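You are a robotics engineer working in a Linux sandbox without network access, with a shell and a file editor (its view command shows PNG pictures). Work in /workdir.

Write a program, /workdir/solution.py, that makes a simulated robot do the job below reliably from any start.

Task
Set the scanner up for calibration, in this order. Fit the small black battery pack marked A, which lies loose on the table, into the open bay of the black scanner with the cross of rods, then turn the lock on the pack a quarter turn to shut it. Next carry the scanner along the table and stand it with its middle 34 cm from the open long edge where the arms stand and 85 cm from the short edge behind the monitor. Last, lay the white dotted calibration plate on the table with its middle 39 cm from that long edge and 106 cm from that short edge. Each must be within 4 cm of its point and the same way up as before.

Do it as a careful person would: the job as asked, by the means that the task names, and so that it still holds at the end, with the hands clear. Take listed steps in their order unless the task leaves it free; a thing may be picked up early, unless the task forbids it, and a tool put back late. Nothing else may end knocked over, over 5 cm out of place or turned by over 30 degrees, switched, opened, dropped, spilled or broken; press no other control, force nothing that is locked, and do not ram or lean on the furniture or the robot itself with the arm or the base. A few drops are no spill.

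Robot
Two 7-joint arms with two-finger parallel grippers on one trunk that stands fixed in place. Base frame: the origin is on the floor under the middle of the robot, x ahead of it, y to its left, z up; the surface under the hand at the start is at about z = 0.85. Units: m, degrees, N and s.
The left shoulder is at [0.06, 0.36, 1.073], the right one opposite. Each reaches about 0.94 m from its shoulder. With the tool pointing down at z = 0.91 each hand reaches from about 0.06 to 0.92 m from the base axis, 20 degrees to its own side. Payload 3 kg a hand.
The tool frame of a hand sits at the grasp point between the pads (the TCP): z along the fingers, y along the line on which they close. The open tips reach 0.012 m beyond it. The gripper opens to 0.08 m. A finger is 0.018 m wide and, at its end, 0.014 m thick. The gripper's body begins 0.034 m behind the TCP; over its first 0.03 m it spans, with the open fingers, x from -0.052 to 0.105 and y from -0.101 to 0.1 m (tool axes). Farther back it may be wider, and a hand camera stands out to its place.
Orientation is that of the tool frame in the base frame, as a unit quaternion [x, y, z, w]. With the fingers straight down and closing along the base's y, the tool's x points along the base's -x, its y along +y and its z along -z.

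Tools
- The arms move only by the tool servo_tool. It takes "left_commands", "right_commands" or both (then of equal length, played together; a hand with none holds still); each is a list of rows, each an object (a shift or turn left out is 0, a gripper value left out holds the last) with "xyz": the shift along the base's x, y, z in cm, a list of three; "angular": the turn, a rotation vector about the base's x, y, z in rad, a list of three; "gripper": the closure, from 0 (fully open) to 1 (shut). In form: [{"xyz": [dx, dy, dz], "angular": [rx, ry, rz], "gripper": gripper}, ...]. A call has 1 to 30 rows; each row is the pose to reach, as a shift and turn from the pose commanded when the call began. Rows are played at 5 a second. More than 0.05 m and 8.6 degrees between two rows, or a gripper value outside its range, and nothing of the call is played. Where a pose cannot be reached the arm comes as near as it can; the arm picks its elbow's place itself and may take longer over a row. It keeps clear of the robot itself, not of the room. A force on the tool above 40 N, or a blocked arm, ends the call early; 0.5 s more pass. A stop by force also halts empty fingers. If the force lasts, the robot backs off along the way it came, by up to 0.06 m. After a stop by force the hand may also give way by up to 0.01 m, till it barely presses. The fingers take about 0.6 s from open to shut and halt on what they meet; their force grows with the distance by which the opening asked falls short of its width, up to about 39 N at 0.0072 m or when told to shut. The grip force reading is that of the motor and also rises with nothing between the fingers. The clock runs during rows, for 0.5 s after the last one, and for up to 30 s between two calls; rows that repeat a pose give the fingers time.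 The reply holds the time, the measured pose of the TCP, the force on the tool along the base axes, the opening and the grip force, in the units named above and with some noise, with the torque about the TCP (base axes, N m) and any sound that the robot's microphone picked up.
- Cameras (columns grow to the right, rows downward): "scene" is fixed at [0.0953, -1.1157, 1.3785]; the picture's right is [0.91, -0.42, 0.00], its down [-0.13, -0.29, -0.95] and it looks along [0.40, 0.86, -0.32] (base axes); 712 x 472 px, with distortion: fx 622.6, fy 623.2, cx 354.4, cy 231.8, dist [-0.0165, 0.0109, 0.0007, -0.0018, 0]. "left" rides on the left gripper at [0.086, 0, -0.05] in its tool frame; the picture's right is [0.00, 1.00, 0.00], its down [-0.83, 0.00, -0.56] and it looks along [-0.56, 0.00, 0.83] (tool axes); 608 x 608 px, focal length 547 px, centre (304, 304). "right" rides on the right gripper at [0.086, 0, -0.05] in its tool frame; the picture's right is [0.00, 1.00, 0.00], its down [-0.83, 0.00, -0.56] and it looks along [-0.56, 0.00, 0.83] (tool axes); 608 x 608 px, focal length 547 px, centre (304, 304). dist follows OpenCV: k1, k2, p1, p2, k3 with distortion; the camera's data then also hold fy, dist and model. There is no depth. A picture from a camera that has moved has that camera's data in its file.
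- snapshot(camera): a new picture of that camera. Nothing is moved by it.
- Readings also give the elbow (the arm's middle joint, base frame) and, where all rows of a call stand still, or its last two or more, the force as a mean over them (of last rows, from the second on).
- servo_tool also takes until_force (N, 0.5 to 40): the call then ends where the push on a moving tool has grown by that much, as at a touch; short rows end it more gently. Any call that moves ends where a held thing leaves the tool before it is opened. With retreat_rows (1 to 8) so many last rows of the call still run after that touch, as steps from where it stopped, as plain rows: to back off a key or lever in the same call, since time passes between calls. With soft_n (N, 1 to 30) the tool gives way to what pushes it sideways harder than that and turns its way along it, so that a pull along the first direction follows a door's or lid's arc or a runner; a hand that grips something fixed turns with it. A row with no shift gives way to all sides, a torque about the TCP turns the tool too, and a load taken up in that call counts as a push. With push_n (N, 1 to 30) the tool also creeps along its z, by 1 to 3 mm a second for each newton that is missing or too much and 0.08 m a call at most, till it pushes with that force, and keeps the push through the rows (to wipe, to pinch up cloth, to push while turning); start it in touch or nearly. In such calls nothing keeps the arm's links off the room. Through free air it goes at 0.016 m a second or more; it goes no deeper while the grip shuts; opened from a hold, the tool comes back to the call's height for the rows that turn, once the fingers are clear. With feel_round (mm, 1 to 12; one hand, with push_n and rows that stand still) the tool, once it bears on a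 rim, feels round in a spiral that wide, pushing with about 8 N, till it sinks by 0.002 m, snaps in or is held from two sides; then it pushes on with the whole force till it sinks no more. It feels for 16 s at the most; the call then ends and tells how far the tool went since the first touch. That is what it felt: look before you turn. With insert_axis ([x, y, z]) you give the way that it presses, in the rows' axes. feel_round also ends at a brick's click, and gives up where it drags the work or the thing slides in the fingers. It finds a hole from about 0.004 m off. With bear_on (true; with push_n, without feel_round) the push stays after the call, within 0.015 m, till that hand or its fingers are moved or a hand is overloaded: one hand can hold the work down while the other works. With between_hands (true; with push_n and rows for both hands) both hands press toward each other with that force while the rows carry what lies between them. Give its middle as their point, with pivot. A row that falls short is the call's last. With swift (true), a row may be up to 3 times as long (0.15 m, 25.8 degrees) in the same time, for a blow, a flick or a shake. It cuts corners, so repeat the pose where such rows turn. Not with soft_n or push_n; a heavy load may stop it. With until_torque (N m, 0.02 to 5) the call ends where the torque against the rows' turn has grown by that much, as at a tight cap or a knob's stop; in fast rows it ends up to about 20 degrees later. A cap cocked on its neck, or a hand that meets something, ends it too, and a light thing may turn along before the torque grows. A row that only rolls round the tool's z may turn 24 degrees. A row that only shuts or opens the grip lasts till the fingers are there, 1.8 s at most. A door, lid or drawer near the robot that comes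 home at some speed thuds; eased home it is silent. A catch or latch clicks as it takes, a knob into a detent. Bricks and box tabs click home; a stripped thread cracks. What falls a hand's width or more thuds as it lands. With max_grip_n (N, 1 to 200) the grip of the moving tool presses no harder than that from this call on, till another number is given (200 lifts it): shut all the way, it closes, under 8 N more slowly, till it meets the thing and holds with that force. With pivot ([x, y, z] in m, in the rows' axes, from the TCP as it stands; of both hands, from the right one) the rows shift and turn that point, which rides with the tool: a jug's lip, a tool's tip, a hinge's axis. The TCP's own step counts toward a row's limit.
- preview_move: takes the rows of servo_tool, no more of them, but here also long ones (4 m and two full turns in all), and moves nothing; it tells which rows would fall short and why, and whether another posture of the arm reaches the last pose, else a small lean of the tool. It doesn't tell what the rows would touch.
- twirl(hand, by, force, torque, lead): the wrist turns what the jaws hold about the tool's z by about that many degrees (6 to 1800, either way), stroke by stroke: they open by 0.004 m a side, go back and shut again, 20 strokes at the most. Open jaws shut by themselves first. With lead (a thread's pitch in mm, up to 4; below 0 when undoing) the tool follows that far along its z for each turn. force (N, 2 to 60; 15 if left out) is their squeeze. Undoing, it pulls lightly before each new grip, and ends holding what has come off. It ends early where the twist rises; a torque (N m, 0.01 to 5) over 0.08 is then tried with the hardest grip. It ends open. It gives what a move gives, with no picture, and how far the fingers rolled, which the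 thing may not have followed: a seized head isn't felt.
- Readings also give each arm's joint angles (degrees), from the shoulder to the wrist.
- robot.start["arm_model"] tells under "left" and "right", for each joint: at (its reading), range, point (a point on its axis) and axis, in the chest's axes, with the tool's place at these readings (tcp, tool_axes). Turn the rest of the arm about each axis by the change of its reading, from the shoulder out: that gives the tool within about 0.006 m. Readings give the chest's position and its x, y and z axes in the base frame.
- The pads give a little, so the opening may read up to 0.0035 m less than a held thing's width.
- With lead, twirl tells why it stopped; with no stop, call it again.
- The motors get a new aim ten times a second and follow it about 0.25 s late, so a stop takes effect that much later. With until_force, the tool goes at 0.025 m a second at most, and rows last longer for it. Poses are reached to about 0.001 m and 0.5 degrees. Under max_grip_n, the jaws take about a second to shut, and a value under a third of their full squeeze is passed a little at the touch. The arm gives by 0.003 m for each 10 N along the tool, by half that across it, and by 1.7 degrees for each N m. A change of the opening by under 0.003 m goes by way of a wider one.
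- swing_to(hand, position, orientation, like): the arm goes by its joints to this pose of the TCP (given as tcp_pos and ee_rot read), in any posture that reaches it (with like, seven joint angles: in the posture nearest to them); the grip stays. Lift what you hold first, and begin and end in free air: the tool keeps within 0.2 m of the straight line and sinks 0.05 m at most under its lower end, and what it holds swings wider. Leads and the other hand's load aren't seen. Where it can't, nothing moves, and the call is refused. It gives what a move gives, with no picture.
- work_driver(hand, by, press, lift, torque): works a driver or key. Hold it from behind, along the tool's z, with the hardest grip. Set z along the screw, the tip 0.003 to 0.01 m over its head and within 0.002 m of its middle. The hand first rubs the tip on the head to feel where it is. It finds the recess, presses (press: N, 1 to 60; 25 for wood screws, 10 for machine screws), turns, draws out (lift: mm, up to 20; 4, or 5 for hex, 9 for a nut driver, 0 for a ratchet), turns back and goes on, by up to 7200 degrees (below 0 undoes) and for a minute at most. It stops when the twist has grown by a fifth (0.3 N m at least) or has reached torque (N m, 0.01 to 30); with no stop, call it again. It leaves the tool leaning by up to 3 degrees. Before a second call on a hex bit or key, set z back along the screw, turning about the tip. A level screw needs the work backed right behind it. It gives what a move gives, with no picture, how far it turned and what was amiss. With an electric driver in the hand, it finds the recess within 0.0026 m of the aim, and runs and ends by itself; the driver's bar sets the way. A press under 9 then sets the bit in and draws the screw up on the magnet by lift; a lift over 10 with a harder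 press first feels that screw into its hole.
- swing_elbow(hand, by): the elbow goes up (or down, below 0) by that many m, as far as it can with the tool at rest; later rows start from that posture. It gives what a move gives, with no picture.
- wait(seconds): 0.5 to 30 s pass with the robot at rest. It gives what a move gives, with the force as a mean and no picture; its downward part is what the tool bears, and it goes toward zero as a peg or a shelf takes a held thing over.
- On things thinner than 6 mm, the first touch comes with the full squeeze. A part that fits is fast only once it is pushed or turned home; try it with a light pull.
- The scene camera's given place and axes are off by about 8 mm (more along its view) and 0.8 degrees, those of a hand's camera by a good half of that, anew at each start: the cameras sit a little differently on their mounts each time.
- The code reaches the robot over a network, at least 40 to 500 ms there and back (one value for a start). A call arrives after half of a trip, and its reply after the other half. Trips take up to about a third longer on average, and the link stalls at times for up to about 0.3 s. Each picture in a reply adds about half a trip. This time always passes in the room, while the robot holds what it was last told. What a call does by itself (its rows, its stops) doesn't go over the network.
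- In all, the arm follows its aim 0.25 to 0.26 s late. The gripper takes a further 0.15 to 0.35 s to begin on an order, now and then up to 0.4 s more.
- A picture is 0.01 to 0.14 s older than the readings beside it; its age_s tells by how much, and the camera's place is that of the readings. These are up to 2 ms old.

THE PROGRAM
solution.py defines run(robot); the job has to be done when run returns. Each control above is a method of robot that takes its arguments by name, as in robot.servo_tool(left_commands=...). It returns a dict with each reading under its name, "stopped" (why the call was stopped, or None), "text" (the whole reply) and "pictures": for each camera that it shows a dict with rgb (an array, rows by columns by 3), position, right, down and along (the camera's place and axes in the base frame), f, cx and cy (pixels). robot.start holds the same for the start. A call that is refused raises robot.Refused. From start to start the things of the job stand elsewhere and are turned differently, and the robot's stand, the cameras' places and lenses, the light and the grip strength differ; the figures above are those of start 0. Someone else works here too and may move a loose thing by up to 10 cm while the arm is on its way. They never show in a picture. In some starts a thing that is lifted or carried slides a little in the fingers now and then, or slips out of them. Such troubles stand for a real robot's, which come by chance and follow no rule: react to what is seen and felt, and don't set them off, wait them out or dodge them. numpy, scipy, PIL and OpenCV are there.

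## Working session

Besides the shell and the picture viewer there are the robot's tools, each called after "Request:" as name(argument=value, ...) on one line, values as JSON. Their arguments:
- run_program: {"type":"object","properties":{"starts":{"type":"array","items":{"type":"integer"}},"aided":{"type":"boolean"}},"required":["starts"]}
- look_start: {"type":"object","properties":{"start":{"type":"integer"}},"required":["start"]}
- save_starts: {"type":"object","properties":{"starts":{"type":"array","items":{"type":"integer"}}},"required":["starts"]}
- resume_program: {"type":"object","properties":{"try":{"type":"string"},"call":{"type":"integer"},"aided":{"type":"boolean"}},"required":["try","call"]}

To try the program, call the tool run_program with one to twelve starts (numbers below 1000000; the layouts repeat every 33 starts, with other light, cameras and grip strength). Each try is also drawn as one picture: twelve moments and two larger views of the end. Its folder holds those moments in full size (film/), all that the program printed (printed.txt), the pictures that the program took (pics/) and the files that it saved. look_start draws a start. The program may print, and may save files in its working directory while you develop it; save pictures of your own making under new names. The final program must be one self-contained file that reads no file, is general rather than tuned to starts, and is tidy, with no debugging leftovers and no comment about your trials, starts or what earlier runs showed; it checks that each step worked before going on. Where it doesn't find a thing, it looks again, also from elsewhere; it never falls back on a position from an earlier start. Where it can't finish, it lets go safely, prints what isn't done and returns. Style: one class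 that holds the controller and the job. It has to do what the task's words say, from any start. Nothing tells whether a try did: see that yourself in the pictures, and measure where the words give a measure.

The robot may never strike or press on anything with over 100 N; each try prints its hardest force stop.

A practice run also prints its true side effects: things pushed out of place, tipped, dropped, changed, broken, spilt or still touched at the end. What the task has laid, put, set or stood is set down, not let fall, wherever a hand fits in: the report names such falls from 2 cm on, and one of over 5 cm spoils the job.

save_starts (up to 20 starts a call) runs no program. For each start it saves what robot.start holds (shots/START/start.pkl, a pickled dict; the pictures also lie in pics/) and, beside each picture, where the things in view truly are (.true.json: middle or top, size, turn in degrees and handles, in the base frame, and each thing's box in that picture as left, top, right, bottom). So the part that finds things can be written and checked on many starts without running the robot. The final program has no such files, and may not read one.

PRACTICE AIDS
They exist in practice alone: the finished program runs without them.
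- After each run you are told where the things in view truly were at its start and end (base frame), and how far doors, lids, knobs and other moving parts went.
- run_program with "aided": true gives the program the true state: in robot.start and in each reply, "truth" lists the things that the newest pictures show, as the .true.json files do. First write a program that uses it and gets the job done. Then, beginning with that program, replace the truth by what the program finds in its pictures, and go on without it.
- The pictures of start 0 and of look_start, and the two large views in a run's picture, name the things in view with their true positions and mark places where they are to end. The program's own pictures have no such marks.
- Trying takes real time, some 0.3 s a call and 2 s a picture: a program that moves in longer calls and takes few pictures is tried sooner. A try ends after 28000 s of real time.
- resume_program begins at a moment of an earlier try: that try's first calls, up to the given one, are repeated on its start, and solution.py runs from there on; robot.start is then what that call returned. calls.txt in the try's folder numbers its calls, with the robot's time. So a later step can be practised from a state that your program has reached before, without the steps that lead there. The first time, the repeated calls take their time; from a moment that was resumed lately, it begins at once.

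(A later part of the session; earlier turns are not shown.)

View /tmp/c.png

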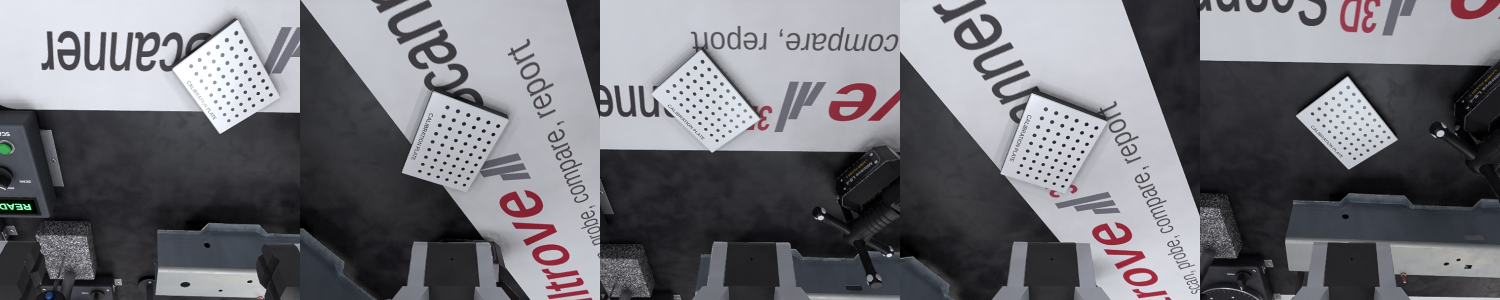

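Request:
run_program(starts=[33000,33002,33004,33006,33008,33010,33012,33014,33015,33016,33018,33019])

```text
start 33000: the program ran to its end; ended at 238 s after 102 calls; force stops 0; side effects: none; picture: runs/020_start33000/film.png
truly, at the start (base frame, m): laser scanner middle [0.729, 0.418, 0.939], turned 40.0 degrees; scanner battery lock middle [0.6, 0.089, 0.885], turned to 90.0 degrees (shut 0.0, open 90.0); scanning table middle top [0.775, -0.07, 0.85], turned 0.0 degrees; calibration plate middle [0.638, -0.346, 0.858], turned 110.0 degrees; scanning table near end top [0.78, -0.23, 0.85], turned 0.0 degrees; battery pack middle [0.6, 0.1, 0.865], turned 0.0 degrees
truly, at the end (base frame, m): laser scanner middle [0.732, -0.02, 0.939], turned 60.0 degrees; scanner battery lock middle [0.698, -0.001, 0.992], turned to 0.0 degrees (shut 0.0, open 90.0); scanning table middle top [0.775, -0.07, 0.85], turned 0.0 degrees; calibration plate middle [0.781, -0.226, 0.858], turned 110.0 degrees; scanning table near end top [0.78, -0.23, 0.85], turned 0.0 degrees; upright monitor middle [0.64, 0.711, 1.185], turned 0.0 degrees; scan button middle [0.722, -0.55, 0.904], slid to -0.0 (shut 0.0, open 0.003); clear button middle [0.722, -0.595, 0.904], slid to -0.0 (shut 0.0, open 0.003); print button middle [0.722, -0.64, 0.904], slid to -0.0 (shut 0.0, open 0.003); mode dial middle [0.772, -0.57, 0.911], turned to -55.0 degrees (shut -55.0, open 55.0); light button middle [0.722, -0.685, 0.904], slid to -0.0 (shut 0.0, open 0.003); emergency stop button middle [0.725, -0.748, 0.925], slid to 0.0 (shut 0.0, open 0.008)
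truly, parts that move: scanner battery lock turns from 0 (shut) to 90 (open) degrees: 90 at the start, -0 to 90 on the way, 0 at the end; scan button slides from 0 (shut) to 3 (open) mm: -0 at the start, -0 to -0 on the way, -0 at the end; clear button slides from 0 (shut) to 3 (open) mm: -0 at the start, -0 to -0 on the way, -0 at the end; print button slides from 0 (shut) to 3 (open) mm: -0 at the start, -0 to -0 on the way, -0 at the end; mode dial turns from -55 (shut) to 55 (open) degrees: -55 at the start, -55 to -55 on the way, -55 at the end; light button slides from 0 (shut) to 3 (open) mm: -0 at the start, -0 to -0 on the way, -0 at the end; zero button slides from 0 (shut) to 3 (open) mm: -0 at the start, -0 to -0 on the way, -0 at the end; gauge lifting lever turns from 0 (shut) to 70 (open) degrees: -0 at the start, -0 to -0 on the way, -0 at the end
Done: the pack is locked in, and the scanner and the plate are at their points.

start 33002: the program ran to its end; ended at 322 s after 135 calls; force stops 0; side effects: none; picture: runs/020_start33002/film.png
truly, at the start (base frame, m): laser scanner middle [0.649, 0.4, 0.939], turned 166.0 degrees; scanner battery lock middle [0.55, 0.089, 0.885], turned to 90.0 degrees (shut 0.0, open 90.0); scanning table middle top [0.725, -0.07, 0.85], turned 0.0 degrees; calibration plate middle [0.79, -0.329, 0.858], turned 89.0 degrees; scanning table near end top [0.73, -0.23, 0.85], turned 0.0 degrees; battery pack middle [0.55, 0.1, 0.865], turned 0.0 degrees; upright monitor middle [0.59, 0.711, 1.185], turned 0.0 degrees
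truly, at the end (base frame, m): laser scanner middle [0.68, -0.021, 0.939], turned 59.0 degrees; scanner battery lock middle [0.646, -0.001, 0.992], turned to 0.0 degrees (shut 0.0, open 90.0); scanning table middle top [0.725, -0.07, 0.85], turned 0.0 degrees; calibration plate middle [0.734, -0.229, 0.858], turned 89.0 degrees; scanning table near end top [0.73, -0.23, 0.85], turned 0.0 degrees; upright monitor middle [0.59, 0.711, 1.185], turned 0.0 degrees; scan button middle [0.672, -0.55, 0.904], slid to -0.0 (shut 0.0, open 0.003); clear button middle [0.672, -0.595, 0.904], slid to -0.0 (shut 0.0, open 0.003); print button middle [0.672, -0.64, 0.904], slid to -0.0 (shut 0.0, open 0.003); mode dial middle [0.722, -0.57, 0.911], turned to -55.0 degrees (shut -55.0, open 55.0); light button middle [0.672, -0.685, 0.904], slid to -0.0 (shut 0.0, open 0.003); emergency stop button middle [0.675, -0.748, 0.925], slid to 0.0 (shut 0.0, open 0.008); main switch middle [0.725, -0.68, 0.911], turned to 90.0 degrees (shut 0.0, open 90.0)
truly, parts that move: scanner battery lock turns from 0 (shut) to 90 (open) degrees: 90 at the start, -0 to 90 on the way, 0 at the end; scan button slides from 0 (shut) to 3 (open) mm: -0 at the start, -0 to -0 on the way, -0 at the end; clear button slides from 0 (shut) to 3 (open) mm: -0 at the start, -0 to -0 on the way, -0 at the end; mode dial turns from -55 (shut) to 55 (open) degrees: -55 at the start, -55 to -55 on the way, -55 at the end; zero button slides from 0 (shut) to 3 (open) mm: -0 at the start, -0 to -0 on the way, -0 at the end; gauge plunger slides from 0 (shut) to 28 (open) mm: -0 at the start, -0 to -0 on the way, -0 at the end; print button slides from 0 (shut) to 3 (open) mm: -0 at the start, -0 to -0 on the way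, -0 at the end; light button slides from 0 (shut) to 3 (open) mm: -0 at the start, -0 to -0 on the way, -0 at the end
fit_pack: the pack slipped out of the fingers
Done: the pack is locked in, and the scanner and the plate are at their points.

start 33004: the program ran to its end; ended at 240 s after 102 calls; force stops 0; side effects: none; picture: runs/020_start33004/film.png
truly, at the start (base frame, m): laser scanner middle [0.651, 0.353, 0.939], turned 43.0 degrees; scanner battery lock middle [0.55, 0.039, 0.885], turned to 90.0 degrees (shut 0.0, open 90.0); scanning table middle top [0.725, -0.12, 0.85], turned 0.0 degrees; calibration plate middle [0.519, -0.394, 0.858], turned 124.0 degrees; scanning table near end top [0.73, -0.28, 0.85], turned 0.0 degrees; battery pack middle [0.55, 0.05, 0.865], turned 0.0 degrees; upright monitor middle [0.59, 0.661, 1.185], turned 0.0 degrees
truly, at the end (base frame, m): laser scanner middle [0.68, -0.068, 0.939], turned 56.0 degrees; scanner battery lock middle [0.648, -0.046, 0.992], turned to 0.6 degrees (shut 0.0, open 90.0); scanning table middle top [0.725, -0.12, 0.85], turned 0.0 degrees; calibration plate middle [0.734, -0.278, 0.858], turned 124.0 degrees; scanning table near end top [0.73, -0.28, 0.85], turned 0.0 degrees; upright monitor middle [0.59, 0.661, 1.185], turned 0.0 degrees; scan button middle [0.672, -0.6, 0.904], slid to -0.0 (shut 0.0, open 0.003); clear button middle [0.672, -0.645, 0.904], slid to -0.0 (shut 0.0, open 0.003); mode dial middle [0.722, -0.62, 0.911], turned to -55.0 degrees (shut -55.0, open 55.0); print button middle [0.672, -0.69, 0.904], slid to -0.0 (shut 0.0, open 0.003); light button middle [0.672, -0.735, 0.904], slid to -0.0 (shut 0.0, open 0.003);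 main switch middle [0.725, -0.73, 0.911], turned to 90.0 degrees (shut 0.0, open 90.0)
truly, parts that move: scanner battery lock turns from 0 (shut) to 90 (open) degrees: 90 at the start, 0.6 to 90 on the way, 0.6 at the end; mode dial turns from -55 (shut) to 55 (open) degrees: -55 at the start, -55 to -55 on the way, -55 at the end; print button slides from 0 (shut) to 3 (open) mm: -0 at the start, -0 to -0 on the way, -0 at the end; light button slides from 0 (shut) to 3 (open) mm: -0 at the start, -0 to -0 on the way, -0 at the end; main switch turns from 0 (shut) to 90 (open) degrees: 90 at the start, 90 to 90 on the way, 90 at the end; scan button slides from 0 (shut) to 3 (open) mm: -0 at the start, -0 to -0 on the way, -0 at the end; clear button slides from 0 (shut) to 3 (open) mm: -0 at the start, -0 to -0 on the way, -0 at the end; cell top drawer slides from 0 (shut) to 400 (open) mm: 0 at the start, 0 to 0 on the way, 0 at the end
Done: the pack is locked in, and the scanner and the plate are at their points.

start 33006: the program ran to its end; ended at 227 s after 103 calls; force stops 0; side effects: none; picture: runs/020_start33006/film.png
truly, at the start (base frame, m): laser scanner middle [0.758, 0.38, 0.939], turned -57.0 degrees; scanner battery lock middle [0.6, 0.039, 0.885], turned to 90.0 degrees (shut 0.0, open 90.0); scanning table middle top [0.775, -0.12, 0.85], turned 0.0 degrees; calibration plate middle [0.663, -0.389, 0.858], turned -114.0 degrees; scanning table near end top [0.78, -0.28, 0.85], turned 0.0 degrees; battery pack middle [0.6, 0.05, 0.865], turned 0.0 degrees
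truly, at the end (base frame, m): laser scanner middle [0.732, -0.071, 0.939], turned 58.0 degrees; scanner battery lock middle [0.699, -0.051, 0.992], turned to 0.0 degrees (shut 0.0, open 90.0); scanning table middle top [0.775, -0.12, 0.85], turned 0.0 degrees; calibration plate middle [0.778, -0.281, 0.858], turned -114.0 degrees; scanning table near end top [0.78, -0.28, 0.85], turned 0.0 degrees; upright monitor middle [0.64, 0.661, 1.185], turned 0.0 degrees; scan button middle [0.722, -0.6, 0.904], slid to -0.0 (shut 0.0, open 0.003); clear button middle [0.722, -0.645, 0.904], slid to -0.0 (shut 0.0, open 0.003); print button middle [0.722, -0.69, 0.904], slid to -0.0 (shut 0.0, open 0.003); mode dial middle [0.772, -0.62, 0.911], turned to -55.0 degrees (shut -55.0, open 55.0)
truly, parts that move: scanner battery lock turns from 0 (shut) to 90 (open) degrees: 90 at the start, -0 to 90 on the way, 0 at the end; scan button slides from 0 (shut) to 3 (open) mm: -0 at the start, -0 to -0 on the way, -0 at the end; mode dial turns from -55 (shut) to 55 (open) degrees: -55 at the start, -55 to -55 on the way, -55 at the end; clear button slides from 0 (shut) to 3 (open) mm: -0 at the start, -0 to -0 on the way, -0 at the end; print button slides from 0 (shut) to 3 (open) mm: -0 at the start, -0 to -0 on the way, -0 at the end; main switch turns from 0 (shut) to 90 (open) degrees: 90 at the start, 90 to 90 on the way, 90 at the end
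Done: the pack is locked in, and the scanner and the plate are at their points.

start 33008: the program ran to its end; ended at 234 s after 105 calls; force stops 0; side effects: none; picture: runs/020_start33008/film.png
truly, at the start (base frame, m): laser scanner middle [0.67, 0.33, 0.939], turned -165.0 degrees; scanner battery lock middle [0.55, 0.039, 0.885], turned to 90.0 degrees (shut 0.0, open 90.0); scanning table middle top [0.725, -0.12, 0.85], turned 0.0 degrees; calibration plate middle [0.722, -0.423, 0.858], turned 133.0 degrees; scanning table near end top [0.73, -0.28, 0.85], turned 0.0 degrees; battery pack middle [0.55, 0.05, 0.865], turned 0.0 degrees
truly, at the end (base frame, m): laser scanner middle [0.679, -0.07, 0.939], turned 55.0 degrees; scanner battery lock middle [0.647, -0.047, 0.992], turned to 0.0 degrees (shut 0.0, open 90.0); scanning table middle top [0.725, -0.12, 0.85], turned 0.0 degrees; calibration plate middle [0.736, -0.28, 0.858], turned 132.0 degrees; scanning table near end top [0.73, -0.28, 0.85], turned 0.0 degrees; scan button middle [0.672, -0.6, 0.904], slid to -0.0 (shut 0.0, open 0.003); clear button middle [0.672, -0.645, 0.904], slid to -0.0 (shut 0.0, open 0.003); mode dial middle [0.722, -0.62, 0.911], turned to -55.0 degrees (shut -55.0, open 55.0); print button middle [0.672, -0.69, 0.904], slid to -0.0 (shut 0.0, open 0.003); light button middle [0.672, -0.735, 0.904], slid to -0.0 (shut 0.0, open 0.003); main switch middle [0.725, -0.73, 0.911], turned to 90.0 degrees (shut 0.0, open 90.0); emergency stop button middle [0.675, -0.798, 0.925], slid to 0.0 (shut 0.0, open 0.008)
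truly, parts that move: scanner battery lock turns from 0 (shut) to 90 (open) degrees: 90 at the start, -0 to 90 on the way, 0 at the end; scan button slides from 0 (shut) to 3 (open) mm: -0 at the start, -0 to -0 on the way, -0 at the end; clear button slides from 0 (shut) to 3 (open) mm: -0 at the start, -0 to -0 on the way, -0 at the end; mode dial turns from -55 (shut) to 55 (open) degrees: -55 at the start, -55 to -55 on the way, -55 at the end; print button slides from 0 (shut) to 3 (open) mm: -0 at the start, -0 to -0 on the way, -0 at the end; light button slides from 0 (shut) to 3 (open) mm: -0 at the start, -0 to -0 on the way, -0 at the end; main switch turns from 0 (shut) to 90 (open) degrees: 90 at the start, 90 to 90 on the way, 90 at the end; emergency stop button slides from 0 (shut) to 8 (open) mm: 0 at the start, 0 to 0 on the way, 0 at the end
Done: the pack is locked in, and the scanner and the plate are at their points.

start 33010: the program ran to its end; ended at 230 s after 101 calls; force stops 0; side effects: none; picture: runs/020_start33010/film.png
truly, at the start (base frame, m): laser scanner middle [0.781, 0.333, 0.939], turned 95.0 degrees; scanner battery lock middle [0.6, 0.039, 0.885], turned to 90.0 degrees (shut 0.0, open 90.0); scanning table middle top [0.775, -0.12, 0.85], turned 0.0 degrees; calibration plate middle [0.699, -0.461, 0.858], turned 45.0 degrees; scanning table near end top [0.78, -0.28, 0.85], turned 0.0 degrees; battery pack middle [0.6, 0.05, 0.865], turned 0.0 degrees; upright monitor middle [0.64, 0.661, 1.185], turned 0.0 degrees
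truly, at the end (base frame, m): laser scanner middle [0.737, -0.072, 0.939], turned 58.0 degrees; scanner battery lock middle [0.704, -0.051, 0.992], turned to 0.0 degrees (shut 0.0, open 90.0); scanning table middle top [0.775, -0.12, 0.85], turned 0.0 degrees; calibration plate middle [0.782, -0.283, 0.858], turned 46.0 degrees; scanning table near end top [0.78, -0.28, 0.85], turned 0.0 degrees; upright monitor middle [0.64, 0.661, 1.185], turned 0.0 degrees; scan button middle [0.722, -0.6, 0.904], slid to -0.0 (shut 0.0, open 0.003); clear button middle [0.722, -0.645, 0.904], slid to -0.0 (shut 0.0, open 0.003); print button middle [0.722, -0.69, 0.904], slid to -0.0 (shut 0.0, open 0.003); mode dial middle [0.772, -0.62, 0.911], turned to -55.0 degrees (shut -55.0, open 55.0); light button middle [0.722, -0.735, 0.904], slid to -0.0 (shut 0.0, open 0.003)
truly, parts that move: scanner battery lock turns from 0 (shut) to 90 (open) degrees: 90 at the start, -0 to 90 on the way, 0 at the end; scan button slides from 0 (shut) to 3 (open) mm: -0 at the start, -0 to -0 on the way, -0 at the end; clear button slides from 0 (shut) to 3 (open) mm: -0 at the start, -0 to -0 on the way, -0 at the end; mode dial turns from -55 (shut) to 55 (open) degrees: -55 at the start, -55 to -55 on the way, -55 at the end; gauge lifting lever turns from 0 (shut) to 70 (open) degrees: -0 at the start, -0 to -0 on the way, -0 at the end; zero button slides from 0 (shut) to 3 (open) mm: -0 at the start, -0 to -0 on the way, -0 at the end; gauge plunger slides from 0 (shut) to 28 (open) mm: -0 at the start, -0 to -0 on the way, -0 at the end; rotary table switch turns from 0 (shut) to 90 (open) degrees: 0 at the start, 0 to 0 on the way, 0 at the end
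Done: the pack is locked in, and the scanner and the plate are at their points.

start 33012: the program ran to its end; ended at 229 s after 103 calls; force stops 0; side effects: none; picture: runs/020_start33012/film.png
truly, at the start (base frame, m): laser scanner middle [0.716, 0.383, 0.939], turned -76.0 degrees; scanner battery lock middle [0.6, 0.039, 0.885], turned to 90.0 degrees (shut 0.0, open 90.0); scanning table middle top [0.775, -0.12, 0.85], turned 0.0 degrees; calibration plate middle [0.598, -0.374, 0.858], turned 99.0 degrees; scanning table near end top [0.78, -0.28, 0.85], turned 0.0 degrees; battery pack middle [0.6, 0.05, 0.865], turned 0.0 degrees; upright monitor middle [0.64, 0.661, 1.185], turned 0.0 degrees
truly, at the end (base frame, m): laser scanner middle [0.731, -0.069, 0.939], turned 57.0 degrees; scanner battery lock middle [0.698, -0.047, 0.992], turned to 0.0 degrees (shut 0.0, open 90.0); scanning table middle top [0.775, -0.12, 0.85], turned 0.0 degrees; calibration plate middle [0.772, -0.276, 0.858], turned 99.0 degrees; scanning table near end top [0.78, -0.28, 0.85], turned 0.0 degrees; upright monitor middle [0.64, 0.661, 1.185], turned 0.0 degrees; scan button middle [0.722, -0.6, 0.904], slid to -0.0 (shut 0.0, open 0.003); clear button middle [0.722, -0.645, 0.904], slid to -0.0 (shut 0.0, open 0.003); print button middle [0.722, -0.69, 0.904], slid to -0.0 (shut 0.0, open 0.003); mode dial middle [0.772, -0.62, 0.911], turned to -55.0 degrees (shut -55.0, open 55.0)
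truly, parts that move: scanner battery lock turns from 0 (shut) to 90 (open) degrees: 90 at the start, -0 to 90 on the way, 0 at the end; scan button slides from 0 (shut) to 3 (open) mm: -0 at the start, -0 to -0 on the way, -0 at the end; mode dial turns from -55 (shut) to 55 (open) degrees: -55 at the start, -55 to -55 on the way, -55 at the end; clear button slides from 0 (shut) to 3 (open) mm: -0 at the start, -0 to -0 on the way, -0 at the end; print button slides from 0 (shut) to 3 (open) mm: -0 at the start, -0 to -0 on the way, -0 at the end; light button slides from 0 (shut) to 3 (open) mm: -0 at the start, -0 to -0 on the way, -0 at the end; cell top drawer slides from 0 (shut) to 400 (open) mm: 0 at the start, 0 to 0 on the way, 0 at the end; gauge plunger slides from 0 (shut) to 28 (open) mm: -0 at the start, -0 to -0 on the way, -0 at the end
Done: the pack is locked in, and the scanner and the plate are at their points.

start 33014: the program ran to its end; ended at 253 s after 114 calls; force stops 0; side effects: none; picture: runs/020_start33014/film.png
truly, at the start (base frame, m): laser scanner middle [0.746, 0.404, 0.939], turned -161.0 degrees; scanner battery lock middle [0.6, 0.089, 0.885], turned to 90.0 degrees (shut 0.0, open 90.0); scanning table middle top [0.775, -0.07, 0.85], turned 0.0 degrees; calibration plate middle [0.689, -0.337, 0.858], turned -94.0 degrees; scanning table near end top [0.78, -0.23, 0.85], turned 0.0 degrees; upright monitor middle [0.64, 0.711, 1.185], turned 0.0 degrees; battery pack middle [0.6, 0.1, 0.865], turned 0.0 degrees
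truly, at the end (base frame, m): laser scanner middle [0.731, -0.019, 0.939], turned 61.0 degrees; scanner battery lock middle [0.696, 0.0, 0.992], turned to 0.2 degrees (shut 0.0, open 90.0); calibration plate middle [0.78, -0.23, 0.858], turned -93.0 degrees; scanning table near end top [0.78, -0.23, 0.85], turned 0.0 degrees; upright monitor middle [0.64, 0.711, 1.185], turned 0.0 degrees; scan button middle [0.722, -0.55, 0.904], slid to -0.0 (shut 0.0, open 0.003); clear button middle [0.722, -0.595, 0.904], slid to -0.0 (shut 0.0, open 0.003); print button middle [0.722, -0.64, 0.904], slid to -0.0 (shut 0.0, open 0.003); mode dial middle [0.772, -0.57, 0.911], turned to -55.0 degrees (shut -55.0, open 55.0); light button middle [0.722, -0.685, 0.904], slid to -0.0 (shut 0.0, open 0.003); emergency stop button middle [0.725, -0.748, 0.925], slid to 0.0 (shut 0.0, open 0.008)
truly, parts that move: scanner battery lock turns from 0 (shut) to 90 (open) degrees: 90 at the start, 0.2 to 90 on the way, 0.2 at the end; scan button slides from 0 (shut) to 3 (open) mm: -0 at the start, -0 to -0 on the way, -0 at the end; clear button slides from 0 (shut) to 3 (open) mm: -0 at the start, -0 to -0 on the way, -0 at the end; print button slides from 0 (shut) to 3 (open) mm: -0 at the start, -0 to -0 on the way, -0 at the end; mode dial turns from -55 (shut) to 55 (open) degrees: -55 at the start, -55 to -55 on the way, -55 at the end; light button slides from 0 (shut) to 3 (open) mm: -0 at the start, -0 to -0 on the way, -0 at the end; emergency stop button slides from 0 (shut) to 8 (open) mm: 0 at the start, 0 to 0 on the way, 0 at the end; gauge lifting lever turns from 0 (shut) to 70 (open) degrees: -0 at the start, -0 to -0 on the way, -0 at the end
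lay_plate: the fingers found no plate
Done: the pack is locked in, and the scanner and the plate are at their points.

start 33015: the program ran to its end; ended at 229 s after 103 calls; force stops 0; side effects: none; picture: runs/020_start33015/film.png
truly, at the start (base frame, m): laser scanner middle [0.725, 0.337, 0.939], turned -36.0 degrees; scanner battery lock middle [0.6, 0.039, 0.885], turned to 90.0 degrees (shut 0.0, open 90.0); scanning table middle top [0.775, -0.12, 0.85], turned 0.0 degrees; calibration plate middle [0.765, -0.477, 0.86], turned -79.0 degrees; scanning table near end top [0.78, -0.28, 0.85], turned 0.0 degrees; upright monitor middle [0.64, 0.661, 1.185], turned 0.0 degrees; battery pack middle [0.6, 0.05, 0.865], turned 0.0 degrees
truly, at the end (base frame, m): laser scanner middle [0.73, -0.07, 0.939], turned 57.0 degrees; scanner battery lock middle [0.697, -0.048, 0.992], turned to 0.0 degrees (shut 0.0, open 90.0); scanning table middle top [0.775, -0.12, 0.85], turned 0.0 degrees; calibration plate middle [0.78, -0.284, 0.858], turned -79.0 degrees; scanning table near end top [0.78, -0.28, 0.85], turned 0.0 degrees; upright monitor middle [0.64, 0.661, 1.185], turned 0.0 degrees; scan button middle [0.722, -0.6, 0.904], slid to -0.0 (shut 0.0, open 0.003); clear button middle [0.722, -0.645, 0.904], slid to -0.0 (shut 0.0, open 0.003); print button middle [0.722, -0.69, 0.904], slid to -0.0 (shut 0.0, open 0.003); mode dial middle [0.772, -0.62, 0.911], turned to -55.0 degrees (shut -55.0, open 55.0)
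truly, parts that move: scanner battery lock turns from 0 (shut) to 90 (open) degrees: 90 at the start, -0 to 90 on the way, 0 at the end; scan button slides from 0 (shut) to 3 (open) mm: -0 at the start, -0 to -0 on the way, -0 at the end; clear button slides from 0 (shut) to 3 (open) mm: -0 at the start, -0 to -0 on the way, -0 at the end; print button slides from 0 (shut) to 3 (open) mm: -0 at the start, -0 to -0 on the way, -0 at the end; mode dial turns from -55 (shut) to 55 (open) degrees: -55 at the start, -55 to -55 on the way, -55 at the end; gauge lifting lever turns from 0 (shut) to 70 (open) degrees: -0 at the start, -0 to -0 on the way, -0 at the end; zero button slides from 0 (shut) to 3 (open) mm: -0 at the start, -0 to -0 on the way, -0 at the end; gauge plunger slides from 0 (shut) to 28 (open) mm: -0 at the start, -0 to -0 on the way, -0 at the end
Done: the pack is locked in, and the scanner and the plate are at their points.

start 33016: the program ran to its end; ended at 369 s after 150 calls; force stops 0; side effects: none; picture: runs/020_start33016/film.png
truly, at the start (base frame, m): laser scanner middle [0.759, 0.362, 0.939], turned -126.0 degrees; scanner battery lock middle [0.6, 0.039, 0.885], turned to 90.0 degrees (shut 0.0, open 90.0); scanning table middle top [0.775, -0.12, 0.85], turned 0.0 degrees; calibration plate middle [0.701, -0.469, 0.858], turned -106.0 degrees; scanning table near end top [0.78, -0.28, 0.85], turned 0.0 degrees; upright monitor middle [0.64, 0.661, 1.185], turned 0.0 degrees; battery pack middle [0.6, 0.05, 0.865], turned 0.0 degrees
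truly, at the end (base frame, m): laser scanner middle [0.731, -0.067, 0.939], turned 58.0 degrees; scanner battery lock middle [0.698, -0.047, 0.992], turned to 0.2 degrees (shut 0.0, open 90.0); scanning table middle top [0.775, -0.12, 0.85], turned 0.0 degrees; calibration plate middle [0.788, -0.277, 0.858], turned -104.0 degrees; scanning table near end top [0.78, -0.28, 0.85], turned 0.0 degrees; upright monitor middle [0.64, 0.661, 1.185], turned 0.0 degrees; scan button middle [0.722, -0.6, 0.904], slid to -0.0 (shut 0.0, open 0.003); clear button middle [0.722, -0.645, 0.904], slid to -0.0 (shut 0.0, open 0.003); print button middle [0.722, -0.69, 0.904], slid to -0.0 (shut 0.0, open 0.003); mode dial middle [0.772, -0.62, 0.911], turned to -55.0 degrees (shut -55.0, open 55.0); light button middle [0.722, -0.735, 0.904], slid to -0.0 (shut 0.0, open 0.003)
truly, parts that move: scanner battery lock turns from 0 (shut) to 90 (open) degrees: 90 at the start, -0 to 90 on the way, 0.2 at the end; scan button slides from 0 (shut) to 3 (open) mm: -0 at the start, -0 to -0 on the way, -0 at the end; mode dial turns from -55 (shut) to 55 (open) degrees: -55 at the start, -55 to -55 on the way, -55 at the end; zero button slides from 0 (shut) to 3 (open) mm: -0 at the start, -0 to -0 on the way, -0 at the end; cell top drawer slides from 0 (shut) to 400 (open) mm: 0 at the start, 0 to 0 on the way, 0 at the end; clear button slides from 0 (shut) to 3 (open) mm: -0 at the start, -0 to -0 on the way, -0 at the end; print button slides from 0 (shut) to 3 (open) mm: -0 at the start, -0 to -0 on the way, -0 at the end; main switch turns from 0 (shut) to 90 (open) degrees: 90 at the start, 90 to 90 on the way, 90 at the end
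place_scanner: stopped in row 10 (left hand): the force on the tool changed by as much as was asked; the commanded pose now lies on the row's line, as far along as the tool got
place_scanner: the scanner slipped out of the fingers
Done: the pack is locked in, and the scanner and the plate are at their points.

start 33018: the program ran to its end; ended at 230 s after 107 calls; force stops 0; side effects: none; picture: runs/020_start33018/film.png
truly, at the start (base frame, m): laser scanner middle [0.774, 0.35, 0.939], turned 108.0 degrees; scanner battery lock middle [0.6, 0.039, 0.885], turned to 90.0 degrees (shut 0.0, open 90.0); scanning table middle top [0.775, -0.12, 0.85], turned 0.0 degrees; calibration plate middle [0.809, -0.467, 0.858], turned -35.0 degrees; scanning table near end top [0.78, -0.28, 0.85], turned 0.0 degrees; upright monitor middle [0.64, 0.661, 1.185], turned 0.0 degrees; battery pack middle [0.6, 0.05, 0.865], turned 0.0 degrees; scan button middle [0.722, -0.6, 0.904], slid to -0.0 (shut 0.0, open 0.003)
truly, at the end (base frame, m): laser scanner middle [0.729, -0.069, 0.939], turned 57.0 degrees; scanner battery lock middle [0.696, -0.048, 0.992], turned to 0.0 degrees (shut 0.0, open 90.0); calibration plate middle [0.775, -0.286, 0.858], turned -35.0 degrees; scanning table near end top [0.78, -0.28, 0.85], turned 0.0 degrees; upright monitor middle [0.64, 0.661, 1.185], turned 0.0 degrees; scan button middle [0.722, -0.6, 0.904], slid to -0.0 (shut 0.0, open 0.003); clear button middle [0.722, -0.645, 0.904], slid to -0.0 (shut 0.0, open 0.003); print button middle [0.722, -0.69, 0.904], slid to -0.0 (shut 0.0, open 0.003); mode dial middle [0.772, -0.62, 0.911], turned to -55.0 degrees (shut -55.0, open 55.0); light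 button middle [0.722, -0.735, 0.904], slid to -0.0 (shut 0.0, open 0.003)
truly, parts that move: scanner battery lock turns from 0 (shut) to 90 (open) degrees: 90 at the start, -0 to 90 on the way, 0 at the end; scan button slides from 0 (shut) to 3 (open) mm: -0 at the start, -0 to -0 on the way, -0 at the end; mode dial turns from -55 (shut) to 55 (open) degrees: -55 at the start, -55 to -55 on the way, -55 at the end; gauge lifting lever turns from 0 (shut) to 70 (open) degrees: -0 at the start, -0 to -0 on the way, -0 at the end; zero button slides from 0 (shut) to 3 (open) mm: -0 at the start, -0 to -0 on the way, -0 at the end; main switch turns from 0 (shut) to 90 (open) degrees: 90 at the start, 90 to 90 on the way, 90 at the end; emergency stop button slides from 0 (shut) to 8 (open) mm: 0 at the start, 0 to 0 on the way, 0 at the end; gauge plunger slides from 0 (shut) to 28 (open) mm: -0 at the start, -0 to -0 on the way, -0 at the end
Done: the pack is locked in, and the scanner and the plate are at their points.

start 33019: the program ran to its end; ended at 232 s after 102 calls; force stops 0; side effects: none; picture: runs/020_start33019/film.png
truly, at the start (base frame, m): laser scanner middle [0.764, 0.37, 0.939], turned -90.0 degrees; scanner battery lock middle [0.65, 0.039, 0.885], turned to 90.0 degrees (shut 0.0, open 90.0); scanning table middle top [0.825, -0.12, 0.85], turned 0.0 degrees; calibration plate middle [0.822, -0.375, 0.858], turned 46.0 degrees; scanning table near end top [0.83, -0.28, 0.85], turned 0.0 degrees; upright monitor middle [0.69, 0.661, 1.185], turned 0.0 degrees; battery pack middle [0.65, 0.05, 0.865], turned 0.0 degrees
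truly, at the end (base frame, m): laser scanner middle [0.766, -0.057, 0.939], turned 59.0 degrees; scanner battery lock middle [0.732, -0.037, 0.992], turned to 0.0 degrees (shut 0.0, open 90.0); scanning table middle top [0.825, -0.12, 0.85], turned 0.0 degrees; calibration plate middle [0.843, -0.276, 0.858], turned 47.0 degrees; scanning table near end top [0.83, -0.28, 0.85], turned 0.0 degrees; upright monitor middle [0.69, 0.661, 1.185], turned 0.0 degrees; scan button middle [0.772, -0.6, 0.904], slid to -0.0 (shut 0.0, open 0.003); clear button middle [0.772, -0.645, 0.904], slid to -0.0 (shut 0.0, open 0.003)
truly, parts that move: scanner battery lock turns from 0 (shut) to 90 (open) degrees: 90 at the start, -0 to 90 on the way, 0 at the end; scan button slides from 0 (shut) to 3 (open) mm: -0 at the start, -0 to -0 on the way, -0 at the end; mode dial turns from -55 (shut) to 55 (open) degrees: -55 at the start, -55 to -55 on the way, -55 at the end; zero button slides from 0 (shut) to 3 (open) mm: -0 at the start, -0 to -0 on the way, -0 at the end; gauge lifting lever turns from 0 (shut) to 70 (open) degrees: -0 at the start, -0 to -0 on the way, -0 at the end; gauge plunger slides from 0 (shut) to 28 (open) mm: -0 at the start, -0 to -0 on the way, -0 at the end; clear button slides from 0 (shut) to 3 (open) mm: -0 at the start, -0 to -0 on the way, -0 at the end
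Done: the pack is locked in, and the scanner and the plate are at their points.
```

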